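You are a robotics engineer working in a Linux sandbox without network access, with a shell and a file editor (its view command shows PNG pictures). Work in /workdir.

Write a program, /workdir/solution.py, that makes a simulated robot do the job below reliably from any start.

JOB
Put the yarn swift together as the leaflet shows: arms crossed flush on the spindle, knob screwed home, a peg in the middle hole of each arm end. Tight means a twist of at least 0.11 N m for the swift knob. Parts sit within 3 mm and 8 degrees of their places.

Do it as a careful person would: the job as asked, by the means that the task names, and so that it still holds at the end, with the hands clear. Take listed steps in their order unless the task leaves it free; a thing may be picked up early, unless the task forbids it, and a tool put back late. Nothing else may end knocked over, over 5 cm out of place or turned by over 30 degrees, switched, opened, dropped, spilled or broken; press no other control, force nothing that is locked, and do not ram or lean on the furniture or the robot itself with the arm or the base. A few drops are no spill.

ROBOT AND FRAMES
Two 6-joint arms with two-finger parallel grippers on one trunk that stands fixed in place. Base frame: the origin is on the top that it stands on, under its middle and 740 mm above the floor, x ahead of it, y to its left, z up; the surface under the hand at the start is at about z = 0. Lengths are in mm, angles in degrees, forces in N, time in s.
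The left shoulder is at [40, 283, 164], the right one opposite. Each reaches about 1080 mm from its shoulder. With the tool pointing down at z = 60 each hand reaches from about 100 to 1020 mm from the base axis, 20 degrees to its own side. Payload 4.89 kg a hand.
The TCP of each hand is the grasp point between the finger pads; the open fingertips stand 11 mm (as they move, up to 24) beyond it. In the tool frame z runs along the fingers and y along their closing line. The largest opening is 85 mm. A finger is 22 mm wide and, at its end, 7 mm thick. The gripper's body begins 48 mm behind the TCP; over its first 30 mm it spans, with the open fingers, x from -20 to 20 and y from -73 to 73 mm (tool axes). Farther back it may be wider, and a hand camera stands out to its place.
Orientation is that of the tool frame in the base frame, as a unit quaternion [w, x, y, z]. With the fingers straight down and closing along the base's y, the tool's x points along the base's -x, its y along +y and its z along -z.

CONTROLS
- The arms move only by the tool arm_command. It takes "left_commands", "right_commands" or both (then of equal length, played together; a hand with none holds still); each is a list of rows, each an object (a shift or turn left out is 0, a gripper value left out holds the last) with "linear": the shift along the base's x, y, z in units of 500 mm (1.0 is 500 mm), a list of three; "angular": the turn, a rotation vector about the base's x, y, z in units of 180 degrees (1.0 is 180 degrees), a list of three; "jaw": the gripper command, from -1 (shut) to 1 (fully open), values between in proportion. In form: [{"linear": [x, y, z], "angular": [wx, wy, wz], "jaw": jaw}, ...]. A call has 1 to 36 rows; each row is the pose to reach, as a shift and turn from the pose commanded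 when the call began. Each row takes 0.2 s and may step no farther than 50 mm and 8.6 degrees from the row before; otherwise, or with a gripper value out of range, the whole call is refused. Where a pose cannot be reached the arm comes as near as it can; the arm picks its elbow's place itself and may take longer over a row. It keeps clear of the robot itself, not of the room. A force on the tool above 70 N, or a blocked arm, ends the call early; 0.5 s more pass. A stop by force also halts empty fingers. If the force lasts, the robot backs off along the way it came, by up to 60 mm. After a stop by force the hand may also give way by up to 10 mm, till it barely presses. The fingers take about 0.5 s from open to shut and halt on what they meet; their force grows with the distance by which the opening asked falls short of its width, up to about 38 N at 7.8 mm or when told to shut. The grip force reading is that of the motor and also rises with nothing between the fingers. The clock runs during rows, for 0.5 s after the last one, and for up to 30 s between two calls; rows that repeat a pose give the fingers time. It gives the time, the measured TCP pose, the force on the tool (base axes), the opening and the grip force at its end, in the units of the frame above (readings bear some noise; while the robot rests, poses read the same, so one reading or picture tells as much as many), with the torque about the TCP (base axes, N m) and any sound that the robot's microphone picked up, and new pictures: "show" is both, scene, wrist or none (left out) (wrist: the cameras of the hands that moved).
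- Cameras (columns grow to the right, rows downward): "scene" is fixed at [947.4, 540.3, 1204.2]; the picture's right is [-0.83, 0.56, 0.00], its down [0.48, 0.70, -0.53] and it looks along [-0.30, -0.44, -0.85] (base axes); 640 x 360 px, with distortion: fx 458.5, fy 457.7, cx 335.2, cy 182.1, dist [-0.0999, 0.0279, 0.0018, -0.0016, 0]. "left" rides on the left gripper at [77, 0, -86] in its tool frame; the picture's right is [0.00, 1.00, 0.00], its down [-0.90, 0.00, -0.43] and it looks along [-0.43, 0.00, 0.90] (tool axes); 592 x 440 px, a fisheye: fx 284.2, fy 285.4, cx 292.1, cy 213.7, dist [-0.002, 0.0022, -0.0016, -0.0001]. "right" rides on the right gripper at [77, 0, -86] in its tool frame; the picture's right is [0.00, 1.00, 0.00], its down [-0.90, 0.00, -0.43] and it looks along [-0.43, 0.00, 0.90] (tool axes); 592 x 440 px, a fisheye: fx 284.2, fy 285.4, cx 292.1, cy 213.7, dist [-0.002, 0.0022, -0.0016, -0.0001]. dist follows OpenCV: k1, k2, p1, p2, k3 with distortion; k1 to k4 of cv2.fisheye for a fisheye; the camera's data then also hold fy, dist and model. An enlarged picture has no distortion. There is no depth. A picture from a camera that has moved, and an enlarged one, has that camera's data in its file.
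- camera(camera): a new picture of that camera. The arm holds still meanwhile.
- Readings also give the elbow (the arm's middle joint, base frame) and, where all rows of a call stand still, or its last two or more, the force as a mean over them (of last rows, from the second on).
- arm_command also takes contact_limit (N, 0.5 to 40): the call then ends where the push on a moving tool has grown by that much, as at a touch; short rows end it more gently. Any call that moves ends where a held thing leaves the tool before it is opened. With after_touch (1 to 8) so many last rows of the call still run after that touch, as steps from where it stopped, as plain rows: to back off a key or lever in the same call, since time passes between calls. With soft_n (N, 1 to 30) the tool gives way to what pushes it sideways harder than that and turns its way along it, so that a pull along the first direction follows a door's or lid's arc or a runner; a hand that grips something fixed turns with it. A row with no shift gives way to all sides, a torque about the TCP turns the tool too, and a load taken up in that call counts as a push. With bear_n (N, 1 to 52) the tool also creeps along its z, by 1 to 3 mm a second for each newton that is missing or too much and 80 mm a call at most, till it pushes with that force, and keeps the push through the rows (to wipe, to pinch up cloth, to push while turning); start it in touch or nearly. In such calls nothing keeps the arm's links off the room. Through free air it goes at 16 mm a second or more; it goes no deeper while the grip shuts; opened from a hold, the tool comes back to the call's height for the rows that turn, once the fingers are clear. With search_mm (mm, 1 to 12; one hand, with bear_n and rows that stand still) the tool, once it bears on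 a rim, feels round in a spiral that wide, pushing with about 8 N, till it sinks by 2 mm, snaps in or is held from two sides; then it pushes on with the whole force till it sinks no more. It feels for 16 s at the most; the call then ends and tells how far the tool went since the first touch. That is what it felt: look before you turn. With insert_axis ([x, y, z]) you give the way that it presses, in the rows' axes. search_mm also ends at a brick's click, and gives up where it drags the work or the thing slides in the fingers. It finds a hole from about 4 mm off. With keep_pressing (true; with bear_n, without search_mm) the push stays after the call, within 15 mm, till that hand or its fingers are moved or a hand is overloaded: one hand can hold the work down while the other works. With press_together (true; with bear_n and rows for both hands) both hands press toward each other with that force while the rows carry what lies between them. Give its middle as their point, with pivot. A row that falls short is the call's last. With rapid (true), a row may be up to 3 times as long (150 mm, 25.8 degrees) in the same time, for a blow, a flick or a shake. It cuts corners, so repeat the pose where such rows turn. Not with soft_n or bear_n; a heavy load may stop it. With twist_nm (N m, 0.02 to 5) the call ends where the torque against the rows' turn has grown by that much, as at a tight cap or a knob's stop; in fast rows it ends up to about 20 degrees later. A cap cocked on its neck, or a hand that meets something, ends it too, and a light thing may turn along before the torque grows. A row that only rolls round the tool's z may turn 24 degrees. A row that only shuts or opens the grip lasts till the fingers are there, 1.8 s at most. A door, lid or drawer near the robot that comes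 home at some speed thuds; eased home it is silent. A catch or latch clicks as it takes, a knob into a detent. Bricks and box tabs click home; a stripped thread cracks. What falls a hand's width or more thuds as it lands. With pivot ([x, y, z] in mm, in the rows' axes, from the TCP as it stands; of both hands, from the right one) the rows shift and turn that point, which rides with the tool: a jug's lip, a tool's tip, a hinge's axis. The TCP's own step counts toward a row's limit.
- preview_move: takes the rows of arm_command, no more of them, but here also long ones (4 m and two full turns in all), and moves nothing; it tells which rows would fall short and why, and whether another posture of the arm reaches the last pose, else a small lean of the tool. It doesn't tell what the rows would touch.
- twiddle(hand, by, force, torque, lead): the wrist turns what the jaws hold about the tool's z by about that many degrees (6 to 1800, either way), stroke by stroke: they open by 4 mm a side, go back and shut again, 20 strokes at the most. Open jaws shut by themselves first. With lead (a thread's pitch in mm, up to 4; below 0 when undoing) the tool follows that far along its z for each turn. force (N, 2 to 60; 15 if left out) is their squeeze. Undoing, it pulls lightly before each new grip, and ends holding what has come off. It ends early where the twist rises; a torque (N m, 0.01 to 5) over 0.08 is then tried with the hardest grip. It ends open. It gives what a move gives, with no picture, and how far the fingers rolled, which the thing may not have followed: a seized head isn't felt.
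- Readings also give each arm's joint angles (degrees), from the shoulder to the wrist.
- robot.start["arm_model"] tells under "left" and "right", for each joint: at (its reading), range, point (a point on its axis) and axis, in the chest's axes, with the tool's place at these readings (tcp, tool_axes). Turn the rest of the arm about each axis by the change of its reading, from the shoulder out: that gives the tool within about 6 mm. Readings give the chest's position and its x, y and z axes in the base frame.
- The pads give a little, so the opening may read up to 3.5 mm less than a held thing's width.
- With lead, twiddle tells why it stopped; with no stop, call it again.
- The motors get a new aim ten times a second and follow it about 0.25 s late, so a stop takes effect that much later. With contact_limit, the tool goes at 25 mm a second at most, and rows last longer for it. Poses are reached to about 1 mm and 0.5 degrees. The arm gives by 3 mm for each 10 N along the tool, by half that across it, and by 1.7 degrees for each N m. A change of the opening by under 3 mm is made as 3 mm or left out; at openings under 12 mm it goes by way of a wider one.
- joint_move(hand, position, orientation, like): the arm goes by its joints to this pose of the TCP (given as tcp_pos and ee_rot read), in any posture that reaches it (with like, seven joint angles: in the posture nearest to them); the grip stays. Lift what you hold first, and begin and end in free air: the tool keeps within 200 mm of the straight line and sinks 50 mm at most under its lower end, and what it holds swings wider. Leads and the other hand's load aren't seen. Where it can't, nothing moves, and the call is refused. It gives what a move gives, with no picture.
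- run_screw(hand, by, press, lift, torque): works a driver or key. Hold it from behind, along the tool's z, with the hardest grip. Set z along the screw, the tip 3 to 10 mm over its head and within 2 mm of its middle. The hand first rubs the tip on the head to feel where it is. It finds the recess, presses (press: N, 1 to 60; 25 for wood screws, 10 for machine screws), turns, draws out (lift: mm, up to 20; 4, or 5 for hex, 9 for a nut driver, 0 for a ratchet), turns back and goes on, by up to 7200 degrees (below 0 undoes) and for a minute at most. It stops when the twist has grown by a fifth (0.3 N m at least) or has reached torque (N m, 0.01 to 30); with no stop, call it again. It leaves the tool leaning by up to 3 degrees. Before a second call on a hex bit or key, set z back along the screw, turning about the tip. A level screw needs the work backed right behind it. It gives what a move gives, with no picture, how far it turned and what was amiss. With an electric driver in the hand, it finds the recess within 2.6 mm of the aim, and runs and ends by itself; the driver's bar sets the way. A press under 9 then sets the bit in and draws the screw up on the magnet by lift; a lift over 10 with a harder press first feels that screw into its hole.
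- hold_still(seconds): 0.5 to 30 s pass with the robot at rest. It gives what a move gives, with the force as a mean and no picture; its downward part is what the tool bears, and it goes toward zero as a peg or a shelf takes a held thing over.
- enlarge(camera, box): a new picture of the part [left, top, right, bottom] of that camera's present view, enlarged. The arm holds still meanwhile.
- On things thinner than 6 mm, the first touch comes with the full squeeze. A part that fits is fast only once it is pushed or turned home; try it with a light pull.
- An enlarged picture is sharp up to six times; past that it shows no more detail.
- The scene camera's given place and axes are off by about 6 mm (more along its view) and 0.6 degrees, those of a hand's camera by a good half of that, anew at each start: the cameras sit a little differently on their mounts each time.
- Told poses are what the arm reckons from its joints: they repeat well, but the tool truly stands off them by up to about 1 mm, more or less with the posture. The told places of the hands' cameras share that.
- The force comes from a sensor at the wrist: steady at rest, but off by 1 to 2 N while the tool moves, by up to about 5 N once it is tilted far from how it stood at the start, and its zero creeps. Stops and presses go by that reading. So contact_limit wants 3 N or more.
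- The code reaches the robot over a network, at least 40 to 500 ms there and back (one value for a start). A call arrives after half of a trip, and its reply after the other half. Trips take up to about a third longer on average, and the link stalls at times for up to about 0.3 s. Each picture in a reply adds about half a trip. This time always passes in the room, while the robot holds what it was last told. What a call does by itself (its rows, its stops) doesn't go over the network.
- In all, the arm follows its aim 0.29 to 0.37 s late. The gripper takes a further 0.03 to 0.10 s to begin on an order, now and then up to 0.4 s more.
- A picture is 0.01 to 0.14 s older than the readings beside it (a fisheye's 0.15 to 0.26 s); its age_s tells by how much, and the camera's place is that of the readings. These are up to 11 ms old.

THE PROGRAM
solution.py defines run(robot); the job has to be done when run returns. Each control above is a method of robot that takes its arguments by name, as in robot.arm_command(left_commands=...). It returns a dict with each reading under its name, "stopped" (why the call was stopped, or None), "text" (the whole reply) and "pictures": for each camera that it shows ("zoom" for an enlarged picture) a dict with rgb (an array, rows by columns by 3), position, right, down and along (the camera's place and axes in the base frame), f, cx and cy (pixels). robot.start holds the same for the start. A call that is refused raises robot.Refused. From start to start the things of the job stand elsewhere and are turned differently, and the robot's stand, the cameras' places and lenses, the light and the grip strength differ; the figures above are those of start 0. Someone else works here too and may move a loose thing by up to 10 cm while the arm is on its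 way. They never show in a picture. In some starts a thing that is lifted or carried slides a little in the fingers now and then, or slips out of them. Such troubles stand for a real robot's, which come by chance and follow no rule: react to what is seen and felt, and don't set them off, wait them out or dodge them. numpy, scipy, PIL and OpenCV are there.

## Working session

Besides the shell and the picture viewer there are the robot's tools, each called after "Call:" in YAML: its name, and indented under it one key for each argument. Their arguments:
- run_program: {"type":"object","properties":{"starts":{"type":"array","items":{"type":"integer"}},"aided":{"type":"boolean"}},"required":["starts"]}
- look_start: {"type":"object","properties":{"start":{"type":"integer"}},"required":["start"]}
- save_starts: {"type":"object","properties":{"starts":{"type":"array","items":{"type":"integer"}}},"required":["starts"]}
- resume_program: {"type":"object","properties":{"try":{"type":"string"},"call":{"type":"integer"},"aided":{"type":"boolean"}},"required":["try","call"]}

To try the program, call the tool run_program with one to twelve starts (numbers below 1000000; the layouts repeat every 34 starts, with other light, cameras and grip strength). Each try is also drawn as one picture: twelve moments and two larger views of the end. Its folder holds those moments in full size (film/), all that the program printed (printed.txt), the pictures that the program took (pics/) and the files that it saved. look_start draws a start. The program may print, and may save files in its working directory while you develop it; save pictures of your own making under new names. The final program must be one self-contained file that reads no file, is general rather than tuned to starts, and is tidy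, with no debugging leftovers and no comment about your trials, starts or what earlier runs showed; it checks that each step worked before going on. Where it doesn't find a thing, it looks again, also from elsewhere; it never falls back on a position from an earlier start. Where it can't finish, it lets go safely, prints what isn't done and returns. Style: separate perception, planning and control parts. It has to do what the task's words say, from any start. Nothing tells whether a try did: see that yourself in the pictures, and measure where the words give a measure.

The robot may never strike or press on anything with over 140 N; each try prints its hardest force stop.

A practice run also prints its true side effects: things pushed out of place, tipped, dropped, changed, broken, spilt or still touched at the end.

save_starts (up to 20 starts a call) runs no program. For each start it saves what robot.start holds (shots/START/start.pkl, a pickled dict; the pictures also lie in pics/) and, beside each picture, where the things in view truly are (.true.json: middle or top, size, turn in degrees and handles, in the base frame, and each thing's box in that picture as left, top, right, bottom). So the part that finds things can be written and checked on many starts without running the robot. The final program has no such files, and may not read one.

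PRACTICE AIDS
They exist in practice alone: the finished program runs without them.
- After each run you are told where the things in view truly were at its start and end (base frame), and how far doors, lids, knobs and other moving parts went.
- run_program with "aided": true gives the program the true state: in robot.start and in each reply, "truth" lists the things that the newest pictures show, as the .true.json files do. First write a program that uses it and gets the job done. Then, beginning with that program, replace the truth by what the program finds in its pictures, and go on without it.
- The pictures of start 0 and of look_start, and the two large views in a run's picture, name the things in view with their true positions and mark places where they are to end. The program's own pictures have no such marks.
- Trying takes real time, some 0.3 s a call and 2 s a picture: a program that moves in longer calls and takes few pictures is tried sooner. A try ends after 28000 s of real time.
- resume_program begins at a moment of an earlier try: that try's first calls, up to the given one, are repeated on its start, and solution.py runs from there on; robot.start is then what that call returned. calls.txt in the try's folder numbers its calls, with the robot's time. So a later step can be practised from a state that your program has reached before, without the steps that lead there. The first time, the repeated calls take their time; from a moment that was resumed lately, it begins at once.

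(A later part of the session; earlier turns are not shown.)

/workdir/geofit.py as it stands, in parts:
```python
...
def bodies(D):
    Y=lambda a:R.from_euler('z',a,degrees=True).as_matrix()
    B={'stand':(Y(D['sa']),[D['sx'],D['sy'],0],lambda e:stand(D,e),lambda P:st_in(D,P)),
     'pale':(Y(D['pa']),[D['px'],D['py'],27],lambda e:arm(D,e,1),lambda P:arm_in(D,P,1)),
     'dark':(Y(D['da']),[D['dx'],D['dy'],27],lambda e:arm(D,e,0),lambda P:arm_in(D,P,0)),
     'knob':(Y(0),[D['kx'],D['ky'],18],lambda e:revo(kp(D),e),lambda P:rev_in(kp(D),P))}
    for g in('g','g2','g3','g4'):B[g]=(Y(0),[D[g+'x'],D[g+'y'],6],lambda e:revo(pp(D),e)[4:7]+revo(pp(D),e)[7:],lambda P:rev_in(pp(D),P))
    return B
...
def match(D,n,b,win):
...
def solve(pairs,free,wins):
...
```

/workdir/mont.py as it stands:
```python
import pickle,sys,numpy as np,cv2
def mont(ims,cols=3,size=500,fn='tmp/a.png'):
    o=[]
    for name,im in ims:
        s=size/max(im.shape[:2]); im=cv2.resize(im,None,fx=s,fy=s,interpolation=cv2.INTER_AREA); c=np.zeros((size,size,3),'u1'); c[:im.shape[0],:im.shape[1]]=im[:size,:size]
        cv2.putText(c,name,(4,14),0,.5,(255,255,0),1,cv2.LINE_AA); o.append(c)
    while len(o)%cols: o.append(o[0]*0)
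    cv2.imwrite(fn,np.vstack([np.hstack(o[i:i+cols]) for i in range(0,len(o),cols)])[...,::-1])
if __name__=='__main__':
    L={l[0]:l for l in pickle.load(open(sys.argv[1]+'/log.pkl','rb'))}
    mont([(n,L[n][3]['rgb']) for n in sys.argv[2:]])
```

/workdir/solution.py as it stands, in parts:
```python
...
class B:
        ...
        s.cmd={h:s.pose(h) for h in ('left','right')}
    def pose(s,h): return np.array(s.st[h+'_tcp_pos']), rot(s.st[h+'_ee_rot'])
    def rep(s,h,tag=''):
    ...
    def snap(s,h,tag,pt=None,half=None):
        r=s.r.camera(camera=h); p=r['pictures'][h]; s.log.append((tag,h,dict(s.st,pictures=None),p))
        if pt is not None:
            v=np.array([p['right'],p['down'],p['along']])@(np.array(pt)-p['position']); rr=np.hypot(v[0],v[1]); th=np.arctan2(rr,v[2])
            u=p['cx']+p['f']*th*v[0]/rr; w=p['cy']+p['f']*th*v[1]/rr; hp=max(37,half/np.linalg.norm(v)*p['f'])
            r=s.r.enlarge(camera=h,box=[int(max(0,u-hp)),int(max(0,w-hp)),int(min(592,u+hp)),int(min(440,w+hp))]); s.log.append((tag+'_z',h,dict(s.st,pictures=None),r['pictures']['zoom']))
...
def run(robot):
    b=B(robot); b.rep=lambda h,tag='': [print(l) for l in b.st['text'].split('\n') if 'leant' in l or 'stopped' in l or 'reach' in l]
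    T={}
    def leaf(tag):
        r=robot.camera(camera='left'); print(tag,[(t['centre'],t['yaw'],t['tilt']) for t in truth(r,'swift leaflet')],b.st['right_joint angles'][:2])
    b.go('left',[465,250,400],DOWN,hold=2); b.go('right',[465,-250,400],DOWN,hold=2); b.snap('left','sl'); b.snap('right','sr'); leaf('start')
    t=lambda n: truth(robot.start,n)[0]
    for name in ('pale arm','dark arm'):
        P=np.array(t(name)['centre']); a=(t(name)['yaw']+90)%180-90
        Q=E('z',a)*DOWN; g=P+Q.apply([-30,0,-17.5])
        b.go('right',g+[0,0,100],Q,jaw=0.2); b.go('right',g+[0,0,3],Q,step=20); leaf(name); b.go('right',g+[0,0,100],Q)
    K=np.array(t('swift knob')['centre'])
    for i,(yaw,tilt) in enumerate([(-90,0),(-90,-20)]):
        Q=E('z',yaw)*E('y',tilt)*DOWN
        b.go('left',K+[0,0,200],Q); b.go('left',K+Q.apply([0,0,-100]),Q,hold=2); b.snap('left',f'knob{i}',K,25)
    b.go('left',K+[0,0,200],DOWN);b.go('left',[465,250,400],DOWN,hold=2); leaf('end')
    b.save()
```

View /workdir/tmp/a.png

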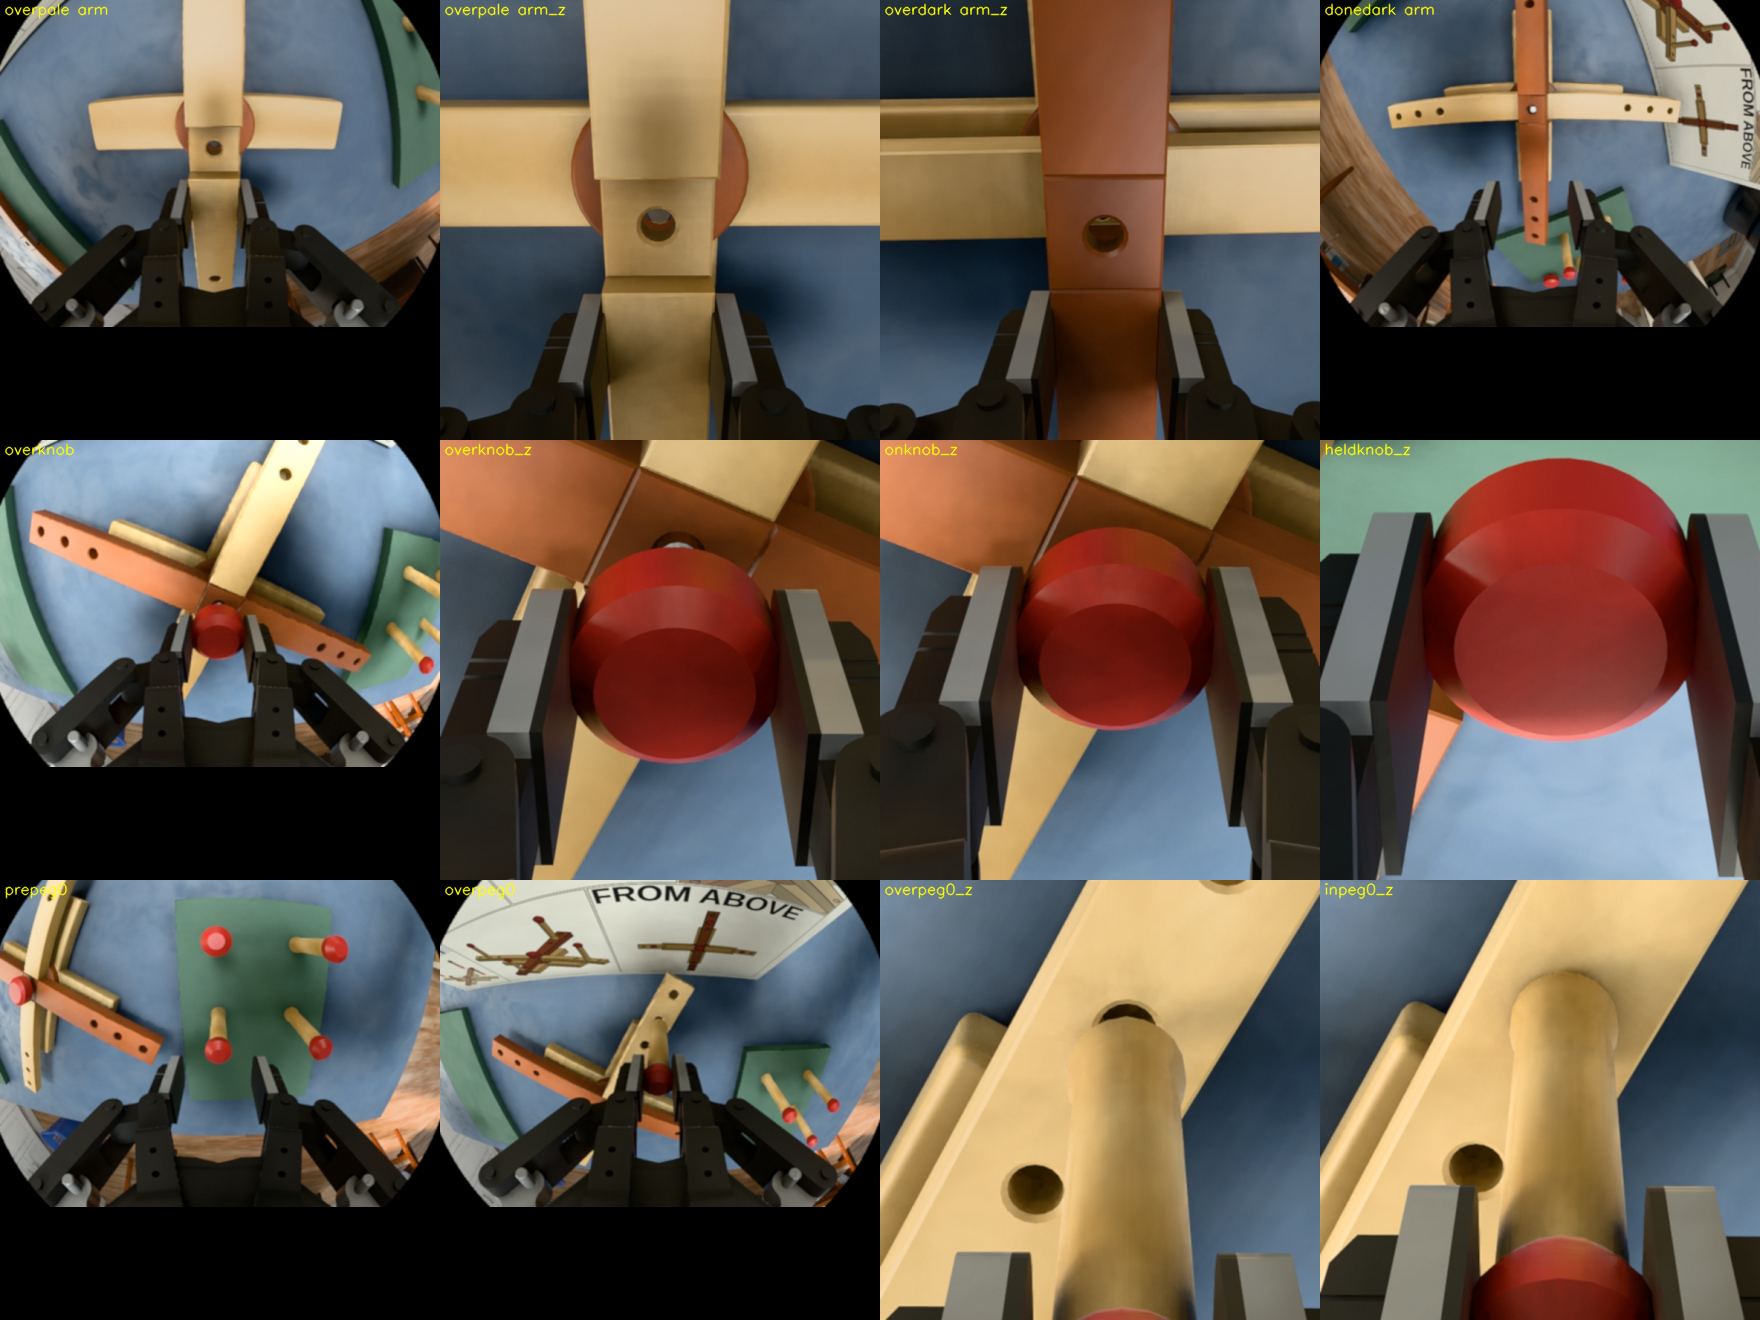

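```bash
mkdir -p /workdir/src && cd /workdir
cat > src/a_model.py <<'EOF'
"""Put a yarn swift together: pale arm, dark arm, knob, four pegs.

The file has four parts: models of the things, perception, planning and control.
Lengths are in mm, angles in degrees, forces in N. A pose is a 4 x 4 matrix; a
step is a shift followed by a rotation vector.
"""
from collections import namedtuple
from functools import cached_property, lru_cache
from itertools import product

import cv2
import numpy as np
from numpy.linalg import inv, norm
from scipy.optimize import least_squares
from scipy.spatial.transform import Rotation


class Setback(Exception):
    """Something did not go as planned; the step has to be looked at anew."""


# ======================================================================================
# Models: geometry and the shapes of the things
# ======================================================================================

AXES = np.eye(3)
AHEAD, LEFT, UP = AXES
TOOL_DOWN = np.diag([-1.0, 1.0, -1.0])
PALE, BROWN, RED, METAL = range(4)

SPINDLE_TOP = 62.0
ARM_SEAT = 41.0          # height of the middle of an arm on the stand
KNOB_START = 59.0        # height of the knob's foot where the thread takes it
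KNOB_HOME = 51.5
THREAD_PITCH = 1.25
HOLE_PLACES = (105.0, 135.0, 165.0)
PIN_LENGTH = 12.0
BOARD_TOP = 18.0


def unit(vectors):
    return vectors / np.maximum(norm(vectors, axis=-1, keepdims=True), 1e-9)


def dot(first, second):
    return np.sum(first * second, axis=-1)


def wrapped(angle, period=360.0):
    return (angle + period / 2) % period - period / 2


def turn(vector):
    return cv2.Rodrigues(np.radians(np.asarray(vector, float)))[0]


def turn_vector(rotation):
    return Rotation.from_matrix(rotation).as_rotvec(degrees=True)


def angle_between(first, second):
    return np.degrees(np.arctan2(norm(np.cross(first, second)), np.dot(first, second)))


def swing(start, end):
    """The shortest rotation vector that takes one direction to another."""
    axis = np.cross(start, end)
    if norm(axis) < 1e-6:
        axis = np.cross(start, AXES[np.argmin(np.abs(start))])
    return unit(axis) * angle_between(start, end)


def pose(position=(0, 0, 0), rotation=AXES):
    frame = np.eye(4)
    frame[:3, :3], frame[:3, 3] = rotation, position
    return frame


def spin(angle):
    return pose(rotation=turn(UP * angle))


def carry(frame, points):
    return np.asarray(points, float) @ frame[:3, :3].T + frame[:3, 3]


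def shifted(frame, shift):
    return pose(shift) @ frame


def motion(step, pivot):
    """The rigid motion that turns about a pivot and shifts it."""
    rotation = turn(step[3:])
    return pose(pivot + step[:3] - rotation @ pivot, rotation)


def difference(end, start):
    return np.r_[end[:3, 3] - start[:3, 3], turn_vector(end[:3, :3] @ start[:3, :3].T)]


def heading(frame):
    return np.degrees(np.arctan2(frame[1, 0], frame[0, 0]))


def circle(count):
    angles = np.arange(count) * 2 * np.pi / count
    return np.c_[np.cos(angles), np.sin(angles), np.zeros(count)]


def edge_rows(points, first, second, colour, rounding=0.0, detail=np.inf):
    """Edge samples: point, the normals of the two faces that meet there, colour, the radius
    by which the edge is rounded and the coarsest pixel at which it still shows as a crease."""
    first, second = np.broadcast_to(first, points.shape), np.broadcast_to(second, points.shape)
    return np.c_[points, first, second, np.tile([colour, rounding, detail], (len(points), 1))]


def box_edges(centre, half, bevel, colour, rounded=False):
    rows = []
    for along, i, j in ((0, 1, 2), (1, 2, 0), (2, 0, 1)):
        reach = half[along] - bevel - 1
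        run = np.outer(np.linspace(-reach, reach, max(2, int(min(reach, 6 + reach / 3)))), AXES[along])
        detail = 0.25 if along == 0 else np.inf
        for first, second in product((AXES[i], -AXES[i]), (AXES[j], -AXES[j])):
            corner = centre + run + first * half[i] + second * half[j]
            slope = unit(first + second)
            if rounded:
                rows.append(edge_rows(corner - bevel * (first + second), first, second, colour, bevel))
            else:
                rows.append(edge_rows(corner - bevel * second, first, slope, colour, detail=detail))
                rows.append(edge_rows(corner - bevel * first, slope, second, colour, detail=detail))
    return rows


def profile_normals(profile):
    run = np.diff(profile, axis=0)
    return unit(np.c_[run[:, 1], -run[:, 0]])


def ring_edges(profile, colours, centre=(0, 0, 0), rounding=0.0):
    """The circles at the inner corners of a turned (radius, height) profile."""
    normals = profile_normals(profile)
    colours = np.broadcast_to(colours, len(normals))
    rows = []
    for (radius, height), first, second, colour in zip(profile[1:], normals, normals[1:], colours[1:]):
        out = circle(int(4 * radius) + 4)
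        rows.append(edge_rows(centre + out * radius + UP * height, out * first[0] + UP * first[1],
                              out * second[0] + UP * second[1], colour, rounding))
    return rows


def flank_edges(profile, colours, eye):
    """The lines along which the flanks of a turned profile curve out of sight."""
    normals = profile_normals(profile)
    colours = np.broadcast_to(colours, len(normals))
    rows = []
    for start, end, (outward, upward), colour in zip(profile, profile[1:], normals, colours):
        if outward < 0.1:
            continue
        cosine = (start[0] - upward * (eye[2] - start[1]) / outward) / max(norm(eye[:2]), 1e-6)
        if abs(cosine) >= 1:
            continue
        count = int(norm(np.subtract(end, start)) / 1.6) + 1
        run = np.linspace(start, end, 2 * count + 1)[1::2]
        for side in (-1, 1):
            angle = np.arctan2(eye[1], eye[0]) + side * np.arccos(cosine)
            out = np.array([np.cos(angle), np.sin(angle), 0])
            points = run[:, :1] * out + run[:, 1:] * UP
            normal, lean = out * outward + UP * upward, 0.1 * unit(eye - points)
            rows.append(edge_rows(points, normal + lean, normal - lean, colour))
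    return rows


Block = namedtuple("Block", "centre half round", defaults=[False])


class Shape:
    """A solid. Its blocks, boxes or upright cylinders, enclose it roughly."""
    colours = ()

    def __init__(self, name, blocks):
        self.name = name
        self.blocks = [Block(np.array(b.centre, float), np.array(b.half, float), b.round) for b in blocks]

    def distance(self, points):
        nearest = np.inf
        for block in self.blocks:
            offset = np.abs(points - block.centre)
            x, y, z = np.moveaxis(offset - block.half, -1, 0)
            if block.round:
                x, y = np.hypot(offset[..., 0], offset[..., 1]) - block.half[0], -np.inf
            outside = np.sqrt(np.maximum(x, 0) ** 2 + np.maximum(y, 0) ** 2 + np.maximum(z, 0) ** 2)
            nearest = np.minimum(nearest, outside + np.minimum(np.maximum(np.maximum(x, y), z), 0))
        return nearest

    def meets(self, starts, directions):
        """Which of these rays run into a block."""
        hit = np.zeros(len(directions), bool)
        directions = np.where(np.abs(directions) < 1e-6, 1e-6, directions)
        for block in self.blocks:
            middle = (block.centre - starts) / directions
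            spread = (block.half - 0.4) / np.abs(directions)
            enters, leaves = (middle - spread).max(axis=1), (middle + spread).min(axis=1)
            if block.round:
                flat, offset = directions[:, :2], (block.centre - starts)[..., :2]
                closest = dot(offset, flat) / dot(flat, flat)
                room = block.half[0] ** 2 - dot(offset, offset) + closest * dot(offset, flat)
                chord = np.sqrt(np.maximum(room, 0) / dot(flat, flat))
                enters, leaves = np.maximum(enters, closest - chord), np.minimum(leaves, closest + chord)
            hit |= leaves > np.maximum(enters, 0.5)
        return hit


class StandShape(Shape):
    colours = (PALE, BROWN)
    spindle = [(4, 33), (4, 59), (4, 61), (3, SPINDLE_TOP), (0, SPINDLE_TOP)]

    def __init__(self):
        super().__init__("stand", [Block((0, 0, 11), (110, 22, 11)), Block((0, 0, 11), (22, 110, 11)),
                                   Block((0, 0, 27), (30, 30, 5), True), Block((0, 0, 47), (4, 4, 15), True)])
        rows = ring_edges([(28.6, 22), (28.6, 30.6), (0, 30.6)], BROWN, rounding=1.4)
        rows += ring_edges(self.spindle[2:], METAL)
        for foot in self.blocks[:2]:
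            rows += [row[norm(row[:, :2], axis=1) > 33] for row in box_edges(foot.centre, foot.half, 2.7, PALE, True)]
        self.fixed = np.vstack(rows)

    def edges(self, eye):
        return np.vstack([self.fixed] + flank_edges(self.spindle[:2], METAL, eye))

    def inside(self, points):
        return self.distance(points) < -0.9


class ArmShape(Shape):
    """An arm about its middle, x along it, the peg holes upward."""
    width = 28.0
    middle = np.zeros(3)

    def __init__(self, name, colour, notch_up):
        level = -4.5 if notch_up else 4.5
        super().__init__(name, [Block((-97.15, 0, 0), (82.85, 14, 9)), Block((97.15, 0, 0), (82.85, 14, 9)),
                                Block((0, 0, level), (14.3, 14, 4.5))])
        self.colours, self.notch_up = (colour,), notch_up
        rows = [row for block in self.blocks for row in box_edges(block.centre, block.half, 0.8, colour)]
        rows += ring_edges([(6, 4.5), (5.4, 4.5), (4.4, 3.5), (4.4, -3.5), (5.4, -4.5), (6, -4.5)], colour, UP * level)
        for side, place in product((-1, 1), HOLE_PLACES):
            rows += ring_edges([(6, 9), (4.8, 9), (3.8, 8), (3.8, 0)], colour, AHEAD * side * place)
        self.fixed = np.vstack(rows)
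        self.cloud = np.array(list(product(np.linspace(-180, 180, 49), (-14, 0, 14), (-9, 9))))

    def edges(self, eye):
        return self.fixed

    def inside(self, points):
        x, y, z = np.abs(points[..., 0]), np.abs(points[..., 1]), points[..., 2]
        notch = (x < 15.2) & (z > -0.9 if self.notch_up else z < 0.9)
        holes = (np.hypot(x, y) < 5.6) | ((z > 0) & (np.hypot(np.abs(np.abs(x - 135) - 15) - 15, y) < 5))
        return (x < 179.2) & (y < 13.9) & (np.abs(z) < 8.9) & (y + np.abs(z) < 22) & ~notch & ~holes


class TurnedShape(Shape):
    """A knob or a peg: a profile turned about z, its foot at the origin."""

    def __init__(self, name, profile, colours, blocks, grip_height, width):
        super().__init__(name, blocks)
        self.profile, self.segment_colours = np.array(profile, float), colours
        self.colours, self.middle, self.width = tuple(set(colours)), UP * grip_height, width
        self.fixed = np.vstack(ring_edges(self.profile, colours))
        self.bore = self.profile[0, 0]
        self.outer = self.profile[np.argmin(self.profile[:, 1]):]
        heights = np.union1d(self.outer[:, 1], np.arange(0, self.outer[-1, 1], 8))
        self.cloud = np.vstack([circle(12) * self.radius(height) + UP * height for height in heights])

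    def radius(self, heights):
        return np.interp(heights, self.outer[1:-1, 1], self.outer[1:-1, 0])

    def edges(self, eye):
        return np.vstack([self.fixed] + flank_edges(self.profile, self.segment_colours, eye))

    def inside(self, points):
        radius, height = np.hypot(points[..., 0], points[..., 1]), points[..., 2]
        bore = (radius < self.bore * 1.25) & (height < 3)
        return (radius < self.radius(height) - 0.15) & (height > 0.1) & (height < self.outer[-1, 1] - 0.1) & ~bore


class LeafletShape(Shape):
    """The leaflet leans back like a tent; the origin is the middle of its front foot."""

    def __init__(self):
        super().__init__("leaflet", [])

    def distance(self, points):
        x, y, z = np.moveaxis(points, -1, 0)
        section = np.maximum(np.maximum(0.859 * x + 0.512 * z, -0.991 * (x + 193) + 0.131 * z), z - 265)
        beside = np.abs(y) - 210
        return np.hypot(np.maximum(section, 0), np.maximum(beside, 0)) + np.minimum(np.maximum(section, beside), 0)


STAND = StandShape()
PALE_ARM = ArmShape("pale arm", PALE, notch_up=True)
DARK_ARM = ArmShape("dark arm", BROWN, notch_up=False)
ARMS = (PALE_ARM, DARK_ARM)
KNOB = TurnedShape(
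    "knob", [(4.3, 3), (4.3, 0.7), (5, 0), (9, 0), (9, 4.5), (16.5, 7), (16.5, 19), (12, 23), (0, 23)], [RED] * 8,
    [Block((0, 0, 2.5), (9, 9, 2.5), True), Block((0, 0, 14), (16.5, 16.5, 9), True)], 13, 33.0)
PEG = TurnedShape(
    "peg", [(0, 0), (2.8, 0), (3.6, 1), (3.6, 11.99), (8, 12), (8, 16), (7, 20), (7, 82), (9.5, 87), (9.5, 93),
            (5, 98), (0, 98)], [PALE] * 7 + [RED] * 4,
    [Block((0, 0, 6), (3.6, 3.6, 6), True), Block((0, 0, 48), (7.8, 7.8, 36), True),
     Block((0, 0, 90), (9.5, 9.5, 8), True)], 90, 19.0)
LEAFLET = LeafletShape()


class Body:
    """A shape at a pose."""

    def __init__(self, shape, frame):
        self.shape, self.pose = shape, frame

    @property
    def position(self):
        return self.pose[:3, 3]

    @property
    def axis(self):
        return self.pose[:3, 2]

    @property
    def middle(self):
        return carry(self.pose, self.shape.middle)

    @property
    def cloud(self):
        return carry(self.pose, self.shape.cloud)

    def local(self, points):
        return (points - self.position) @ self.pose[:3, :3]

    def distance(self, points):
        return self.shape.distance(self.local(points))

    def meets(self, starts, directions):
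        return self.shape.meets(self.local(starts), directions @ self.pose[:3, :3])


def fingertip(opening):
    """How far the fingertips stand beyond the TCP."""
    return np.sqrt(57.5 ** 2 - (opening / 2 - 6) ** 2) - 33.4


def gripper_shape(opening):
    """The gripper as its own camera sees it."""
    tip, inner = fingertip(opening), opening / 2
    blocks = [Block((0, 0, -75), (25, 75, 27))]
    for side in (-1, 1):
        blocks += [Block((0, side * (inner + 5), tip - 19), (12.5, 5.5, 20.5)),
                   Block((0, side * (inner + 12), tip - 28), (11, 5, 22)),
                   Block((0, side * (inner + 13), tip - 58), (21, 23, 19))]
    return Shape("gripper", blocks)


@lru_cache(maxsize=None)
def gripper_cloud(opening):
    """Points on the fingers, their linkage, the palm and the camera, in the tool frame."""
    tip, inner = fingertip(opening), opening / 2
    knuckle = np.array([62.0, -58.0]) + np.array([7.0, -24.0]) * (opening / 85) ** 1.5
    outline = np.array([(inner, tip - 37), (inner, tip), (inner + 7, tip), (inner + 13, tip - 14),
                        (inner + 15, tip - 37), (inner + 31, tip - 46), knuckle, (50, -105)])
    points = []
    for start, end in zip(outline, outline[1:]):
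        for y, z in np.linspace(start, end, int(norm(end - start) / 7) + 2)[1:]:
            half = 11 if z > tip - 40 else 16
            points += product(np.linspace(-half, half, 4), (-y, y), [z])
    points += product((-20, 0, 20), np.linspace(-inner - 12, inner + 12, 7), (-48, -63))
    points += product((-20, 20), (-inner - 8, inner + 8), [tip - 39])
    points += product(np.linspace(40, 100, 6), np.linspace(-24, 24, 5), (-76, -100, -125))
    return np.vstack([points] + [circle(20) * 42 + UP * z for z in (-78, -95, -115, -135, -160)])

EOF
cat > src/b_see.py <<'EOF'

# ======================================================================================
# Perception: pictures, fitting models to them, finding things on the table
# ======================================================================================

def camera_pose(picture):
    axes = np.column_stack([picture["right"], picture["down"], picture["along"]])
    return pose(picture["position"], Rotation.from_matrix(axes).as_matrix())


def ramp(values, zero, one):
    return np.clip((values - zero) / (one - zero), 0, 1)


def sample(image, pixels):
    """The image's values at these pixels, which come as rows of points."""
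    pixels = pixels.astype(np.float32)
    return cv2.remap(image, pixels[..., 0], pixels[..., 1], cv2.INTER_LINEAR, borderMode=cv2.BORDER_REPLICATE)


class View:
    """A picture with its camera's pose and the bodies that ride in front of that camera."""

    def __init__(self, picture, frame, riders=()):
        self.picture, self.pose, self.riders = picture, frame, list(riders)
        self.fisheye = picture.get("model") == "fisheye"
        self.focal = np.array([picture["f"], picture.get("fy", picture["f"])])
        self.centre = np.array([picture["cx"], picture["cy"]])
        self.size = np.array(picture["rgb"].shape[1::-1])

    @property
    def eye(self):
        return self.pose[:3, 3]

    def bent(self, angle):
        return angle * np.polyval(np.r_[self.picture["dist"][::-1], 1], angle ** 2)

    def project(self, points):
        local = (points - self.eye) @ self.pose[:3, :3]
        if not self.fisheye:
            return self.centre + self.focal * local[..., :2] / np.maximum(local[..., 2:], 1e-3)
        angle = np.arctan2(norm(local[..., :2], axis=-1, keepdims=True), local[..., 2:])
        return self.centre + self.focal * self.bent(angle) * unit(local[..., :2])

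    def rays(self, pixels):
        flat = (pixels - self.centre) / self.focal
        radius = norm(flat, axis=-1, keepdims=True)
        angle = 2 * radius - self.bent(radius) if self.fisheye else np.arctan(radius)
        return np.concatenate([unit(flat) * np.sin(angle), np.cos(angle)], axis=-1) @ self.pose[:3, :3].T

    def shows(self, pixels, margin=5):
        within = np.all((pixels > margin) & (pixels < self.size - 1 - margin), axis=-1)
        return within & (norm(pixels - self.centre, axis=-1) < 290) if self.fisheye else within

    @cached_property
    def unhidden(self):
        """The pixels that show the room and not the hand or its load."""
        pixels = np.stack(np.meshgrid(np.arange(2, self.size[0], 4), np.arange(2, self.size[1], 4)), axis=-1)
        free = self.shows(pixels, 2).ravel()
        for body in self.riders:
            free &= ~body.meets(self.eye, self.rays(pixels).reshape(-1, 3))
        free = cv2.erode(free.reshape(pixels.shape[:2]).astype(np.float32), np.ones((3, 3)))
        return cv2.resize(free, tuple(map(int, self.size)), interpolation=cv2.INTER_NEAREST)

    @cached_property
    def likeness(self):
        """How well each pixel matches each material's colour, from 0 to 1."""
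        smooth = cv2.GaussianBlur(self.picture["rgb"].astype(np.float32) / 255, (0, 0), 0.7)
        hue, saturation, value = cv2.split(cv2.cvtColor(smooth, cv2.COLOR_RGB2HSV))
        hue = (hue + 60) % 360 - 60
        lit = ramp(value, 0.05, 0.11)

        def band(hues, dull, vivid):
            return ramp(hue, hues[0], hues[1]) * ramp(hue, hues[3], hues[2]) * ramp(saturation, dull, vivid) * lit

        blue = band((178, 194, 232, 255), 0.05, 0.12)
        glare = band((15, 25, 70, 90), 0.02, 0.07) * ramp(value, 0.92, 0.97)
        pale = np.maximum(band((25, 31, 65, 80), 0.14, 0.24), glare)
        brown = band((7, 13, 26, 32), 0.2, 0.35)
        return {PALE: pale, BROWN: brown, RED: band((-40, -22, 8, 14), 0.15, 0.3),
                "wood": np.minimum(pale + brown, 1), "green": band((85, 110, 172, 190), 0.08, 0.16),
                "blue": blue, "white": ramp(saturation, 0.26, 0.17) * ramp(value, 0.2, 0.35) * (1 - blue)}

    @cached_property
    def warm(self):
        return np.dstack([self.likeness[colour] for colour in (PALE, BROWN, RED)])

    @cached_property
    def shades(self):
        return cv2.GaussianBlur(np.sqrt(self.picture["rgb"].astype(np.float32) + 10), (0, 0), 0.9)

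    @cached_property
    def grain(self):
        """The slope of the shades that is just more than noise."""
        return max(0.05, 3 * float(np.median(norm(np.gradient(self.shades, axis=1), axis=2))))


# Visible edge samples: place, normal across the line of sight, pixel, pixels per mm along that
# normal, colour, and whether another colour lies behind.
Sight = namedtuple("Sight", "points normals pixels across colours outline")
Match = namedtuple("Match", "outline edges count")
RAY_STEPS = np.geomspace(0.5, 90, 18)[:, None]
REACH = 12


def body_sight(body, view, others):
    eye = body.local(view.eye)
    edges = body.shape.edges(eye)
    edges = edges[view.shows(view.project(carry(body.pose, edges[:, :3])))]
    first, second, rounding = edges[:, 3:6], edges[:, 6:9], edges[:, 10]
    rays = unit(eye - edges[:, :3])
    facing, bend = (dot(first, rays), dot(second, rays)), dot(first, second)
    resolved = norm(eye - edges[:, :3], axis=1) / view.focal[0] < edges[:, 11]
    contour = facing[0] * facing[1] < 0
    keep = contour | ((np.minimum(*facing) > 0) & (rounding == 0) & (bend < 0.9) & resolved)
    normals = unit(np.cross(np.cross(first, second), rays))
    normals *= np.where(dot(normals, first + second) < 0, -1, 1)[:, None]
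    points = edges[:, :3] + rounding[:, None] * normals
    points, normals, rays, contour, colours = (a[keep] for a in (points, normals, rays, contour, edges[:, 9].astype(int)))

    hidden = body.shape.inside(points[:, None] + rays[:, None] * RAY_STEPS).any(axis=1)
    backed = body.shape.inside((points + 1.5 * normals)[:, None] - rays[:, None] * RAY_STEPS).any(axis=1)
    outline = contour & (colours != METAL) & ~(backed & ((colours != BROWN) | (body.shape is not STAND)))
    points, normals, rays = carry(body.pose, points), normals @ body.pose[:3, :3].T, rays @ body.pose[:3, :3].T
    for other in others:
        hidden |= other.meets(points, rays)
        if other.shape.colours:
            outline &= ~(np.isin(colours, other.shape.colours) & other.meets(points + 1.5 * normals, -rays))
    pixels = view.project(points)
    across = (view.project(points + 0.1 * normals) - pixels) * 10
    return Sight(*(a[~hidden] for a in (points, normals, pixels, across, colours, outline)))


def sight(bodies, view, around):
    everything = list(dict.fromkeys([*bodies, *around, *view.riders]))
    parts = [body_sight(body, view, [other for other in everything if other is not body]) for body in bodies]
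    return Sight(*map(np.concatenate, zip(*parts)))


def best_peaks(response, floor, ceiling):
    """For each row of responses: the offset of its best peak from the middle, and whether it has one."""
    inner = response[:, 1:-1]
    offsets = np.arange(inner.shape[1]) - inner.shape[1] // 2
    peaks = (inner > response[:, :-2]) & (inner >= response[:, 2:]) & (inner > floor)
    merit = peaks * np.minimum(inner, ceiling) * np.exp(-1.5 * (offsets / offsets[-1]) ** 2)
    best, rows = merit.argmax(axis=1), np.arange(len(merit))
    before, top, after = (response[rows, best + k] for k in range(3))
    return offsets[best] + 0.5 * (after - before) / np.maximum(2 * top - before - after, 1e-6), peaks.any(axis=1)


def outline_offsets(view, seen, window):
    """How far outside each outline sample the body's colour ends (mm), and where it does so."""
    pitch = np.maximum(window / REACH, 0.4 / norm(seen.across, axis=1))
    line = np.arange(-REACH - 5, REACH + 6)[:, None] * (seen.across * pitch[:, None])[:, None]
    own = np.minimum(seen.colours, RED)[:, None, None]
    likeness = np.take_along_axis(sample(view.warm, seen.pixels[:, None] + line), own, axis=2)[..., 0]
    fall = np.array([[1, 2, 3, 3, 0, -3, -3, -2, -1]], np.float32) / 9
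    offsets, found = best_peaks(cv2.filter2D(likeness, -1, fall)[:, 4:-4], 0.3, 0.7)
    return offsets * pitch, found & seen.outline


def shade_lines(view, pixels, across, offsets):
    """The shades at these pixel offsets across an edge, averaged along it."""
    normal = unit(across)[:, None]
    line, tangent = pixels[:, None] + normal * offsets[..., None], normal[..., ::-1] * [1, -1]
    return sum(sample(view.shades, line + tangent * slide) for slide in (-2, 0, 2)) / 3


def edge_offsets(view, seen, window):
    """How far from each edge sample the picture has an edge (mm), and where it has one."""
    scale = norm(seen.across, axis=1)
    pitch = np.maximum(window * scale, 2.0) / REACH
    offsets = np.arange(-REACH - 1, REACH + 2) * pitch[:, None]
    slope = norm(shade_lines(view, seen.pixels, seen.across, offsets + 0.7)
                 - shade_lines(view, seen.pixels, seen.across, offsets - 0.7), axis=2) / 1.4
    offsets, found = best_peaks(slope, view.grain, 4 * view.grain)
    return offsets * pitch / scale, found


def move_all(bodies, rigid):
    for body in bodies:
        body.pose = rigid @ body.pose


def fit_step(bodies, views, around, finder, window, prior, stiffness):
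    """Move the bodies as one toward the edges found within the window."""
    pivot = bodies[0].position
    rows, gaps, spreads = [], [], []
    for view in views:
        seen = sight(bodies, view, around)
        if len(seen.points):
            offsets, found = finder(view, seen, window)
            rows.append(np.c_[seen.normals, np.radians(np.cross(seen.points - pivot, seen.normals))][found])
            gaps.append(offsets[found])
            spreads.append(np.maximum(window / 4, 0.6 / norm(seen.across[found], axis=1)))
    if sum(map(len, gaps)) < 8:
        return
    rows, gaps, spreads = map(np.concatenate, (rows, gaps, spreads))
    strayed = difference(bodies[0].pose, prior)
    step, trust = np.zeros(6), min(1.0, 60 / len(gaps))
    for softness in (3, 2, 1.4, 1, 1):
        weights = trust / spreads ** 2 / (1 + ((gaps - rows @ step) / (softness * spreads)) ** 2) ** 2
        weighted = rows.T * weights
        step = np.linalg.solve(weighted @ rows + stiffness, weighted @ gaps - stiffness @ strayed)
    move_all(bodies, motion(step, pivot))


def slide_along(arm, views, around, reach):
    """Shift an arm along its length to where its holes and cross edges show best."""
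    along, shifts = arm.pose[:3, 0], np.arange(-reach, reach + 0.1, 0.2)
    merit = -0.02 * np.abs(shifts)
    for view in views:
        seen = sight([arm], view, around)
        crossing = np.abs(seen.normals @ along) > 0.4
        if crossing.sum() > 8:
            pixels = view.project(seen.points[crossing] + shifts[:, None, None] * along).reshape(-1, 2)
            slope = 0
            for part in np.array_split(np.arange(len(pixels)), len(pixels) // 30000 + 1):
                pair = shade_lines(view, pixels[part], seen.across[crossing][part % crossing.sum()], np.array([-0.8, 0.8]))
                slope = np.append(slope, norm(pair[:, 1] - pair[:, 0], axis=1) / 1.6)
            merit += np.tanh(slope[1:] / (3 * view.grain)).reshape(len(shifts), -1).sum(axis=1)
    arm.pose = shifted(arm.pose, along * shifts[np.argmax(merit)])


def agreement(bodies, views, around=(), tolerance=0.4):
    """The shares of the outline and of all edges that the pictures bear out."""
    outline, edges = [[]], [[]]
    for view in views:
        seen = sight(bodies, view, around)
        if len(seen.points):
            pixel = 1 / norm(seen.across, axis=1)
            offsets, found = outline_offsets(view, seen, 4 * tolerance)
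            outline.append((found & (np.abs(offsets) < 1.5 * tolerance + 1.5 * pixel))[seen.outline])
            edges.append(edge_offsets(view, seen, tolerance)[1])
    outline, edges = np.concatenate(outline), np.concatenate(edges)
    return Match(outline.sum() / (len(outline) + 3), edges.sum() / (len(edges) + 3), len(edges))


def fit(bodies, views, around, slack, window, axes=AXES, prior=None):
    """Fit bodies, as one rigid thing, to the pictures: first to the outline of their colours,
    then to their edges. Slack tells how far the first body may lie from its prior pose, as a
    step in the given axes; the window tells how far from its present pose it is sought."""
    prior = bodies[0].pose if prior is None else prior
    basis = np.kron(np.eye(2), axes)
    stiffness = basis @ np.diag(1.0 / np.square(slack)) @ basis.T
    reach = window
    while window > 1.2:
        fit_step(bodies, views, around, outline_offsets, window, prior, stiffness)
        window *= 0.65
    if len(bodies) == 1 and bodies[0].shape in ARMS:
        slide_along(bodies[0], views, around, max(reach, 3))
    for window in (0.9, 0.6, 0.4, 0.4):
        fit_step(bodies, views, around, edge_offsets, window, prior, stiffness)
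    return agreement(bodies, views, around)


def believable(match):
    return match.count > 30 and match.outline > 0.55 and match.edges > 0.5


def merit(match):
    return (match.edges - 0.55) * match.count + 100 * match.outline

EOF
cat > build.py <<'EOF'
import sys,glob
src=''.join(open(f).read() for f in sorted(glob.glob('/workdir/src/[a-d]_*.py')))
open('/workdir/sol.py','w').write(src)
if len(sys.argv)>1:
    extra='' if sys.argv[1]=='final' else ''.join(open(f'/workdir/src/{n}.py').read() for n in sys.argv[1:])
    open('/workdir/solution.py','w').write(src+extra)
EOF
cat > dv.py <<'EOF'
import os; os.system('python3 /workdir/build.py')
import pickle, time, json, sys, numpy as np, cv2
import sol as S
from sol import *
from mont import mont
np.set_printoptions(precision=2,suppress=True,linewidth=170)
def log(r): return {l[0]:l for l in pickle.load(open(f'runs/{r}/log.pkl','rb'))}
def tool(st,h):
    q=st[h+'_ee_rot']; return pose(st[h+'_tcp_pos'],Rotation.from_quat([*q[1:],q[0]]).as_matrix())
def mkview(l,mount=np.eye(4)):
    _,h,st,p=l
    return View(p,camera_pose(p)@mount,[Body(gripper_shape(st[h+'_width']),tool(st,h))])
def overlay(view,bodies,around=()):
    im=view.picture['rgb'].copy(); k=1 if not view.fisheye else 2
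    if k>1: im=cv2.resize(im,None,fx=k,fy=k)
    s=sight(bodies,view,around)
    if len(s.points):
        f=edge_offsets(view,s,.4)[1]
        for u,o,g in zip(s.pixels,s.outline,f):
            u=(u+.5)*k-.5
            cv2.circle(im,(int(u[0]*16),int(u[1]*16)),22,((0,255,0) if o else (0,255,255)) if g else (255,0,255),-1,cv2.LINE_AA,4)
    return im
def ps(b):
    T=b.pose if hasattr(b,'pose') else b
    return f'{T[:3,3].round(2)} h{heading(T):.1f} tilt{swing(UP,T[:3,2])[:2].round(1)}'
def ms(m): return f'(o{m.outline:.2f} e{m.edges:.2f} n{m.count})'
EOF
cat > t1.py <<'EOF'
from dv import *
L=log('005_start2'); ims=[]
for i in range(8):
    v=mkview(L[f'stand{i}_z']); b=Body(STAND,pose((457,-5,0))@spin(-25)); t=time.time()
    m=fit([b],[v],[],[10,10,6,1,1,5],12)
    print(i,ps(b),ms(m),round(time.time()-t,2),v.grain,v.eye, v.focal)
    ims.append((str(i),overlay(v,[b])))
mont(ims[:6],size=592)
EOF
python3 t1.py
```

```text
0 [453.92  -6.69   0.29] h-24.8 tilt[-0.4  0.4] (o0.99 e0.98 n326) 0.1 0.07084010168910027 [420.1  -3.8 297.6] [484.4 484.4]
1 [457.75  -8.26   0.1 ] h-24.9 tilt[-0.5 -0.1] (o0.99 e0.96 n326) 0.07 0.07152587547898293 [443.4 -38.9 297.2] [484.6 484.6]
2 [453.96  -3.19   0.28] h-24.8 tilt[0.2 0.5] (o0.99 e0.98 n340) 0.07 0.06814296171069145 [445.1  29.3 297.6] [486.8 486.8]
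3 [455.08  -4.27  -1.51] h-24.8 tilt[0.4 0.6] (o0.96 e0.96 n162) 0.06 0.06892109289765358 [431.4  66.6 197.4] [1149.4 1149.4]
4 [455.29  -6.32  -0.95] h-24.9 tilt[-0.2  0.8] (o0.97 e0.95 n167) 0.06 0.07885734736919403 [380.8  -4.4 197.2] [1149.4 1149.4]
5 [457.6   -6.76  -1.19] h-25.1 tilt[-0.8  0. ] (o0.97 e0.90 n160) 0.06 0.0750667154788971 [430.4 -76.7 197. ] [1149.4 1149.4]
6 [456.    -6.05  -1.64] h-25.0 tilt[-0.3  0.1] (o0.89 e0.92 n177) 0.06 0.07062925770878792 [325.4  -4.3 131.2] [1023.7 1023.7]
7 [455.25  -6.28  -0.09] h-24.8 tilt[-0.4  0.4] (o0.98 e0.98 n209) 0.07 0.055807292461395264 [485.1  -4.2 201.5] [1039.4 1039.4]
```

```bash
cd /workdir && ls src && wc -l src/* && python3 t1.py
```

```text
a_model.py
b_see.py
  377 src/a_model.py
  263 src/b_see.py
  640 total
0 [453.92  -6.69   0.29] h-24.8 tilt[-0.4  0.4] (o0.99 e0.98 n326) 0.12 0.07084010168910027 [420.1  -3.8 297.6] [484.4 484.4]
1 [457.75  -8.26   0.1 ] h-24.9 tilt[-0.5 -0.1] (o0.99 e0.96 n326) 0.08 0.07152587547898293 [443.4 -38.9 297.2] [484.6 484.6]
2 [453.96  -3.19   0.28] h-24.8 tilt[0.2 0.5] (o0.99 e0.98 n340) 0.08 0.06814296171069145 [445.1  29.3 297.6] [486.8 486.8]
3 [455.08  -4.27  -1.51] h-24.8 tilt[0.4 0.6] (o0.96 e0.96 n162) 0.06 0.06892109289765358 [431.4  66.6 197.4] [1149.4 1149.4]
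4 [455.29  -6.32  -0.95] h-24.9 tilt[-0.2  0.8] (o0.97 e0.95 n167) 0.06 0.07885734736919403 [380.8  -4.4 197.2] [1149.4 1149.4]
5 [457.6   -6.76  -1.19] h-25.1 tilt[-0.8  0. ] (o0.97 e0.90 n160) 0.06 0.0750667154788971 [430.4 -76.7 197. ] [1149.4 1149.4]
6 [456.    -6.05  -1.64] h-25.0 tilt[-0.3  0.1] (o0.89 e0.92 n177) 0.07 0.07062925770878792 [325.4  -4.3 131.2] [1023.7 1023.7]
7 [455.25  -6.28  -0.09] h-24.8 tilt[-0.4  0.4] (o0.98 e0.98 n209) 0.06 0.055807292461395264 [485.1  -4.2 201.5] [1039.4 1039.4]
```

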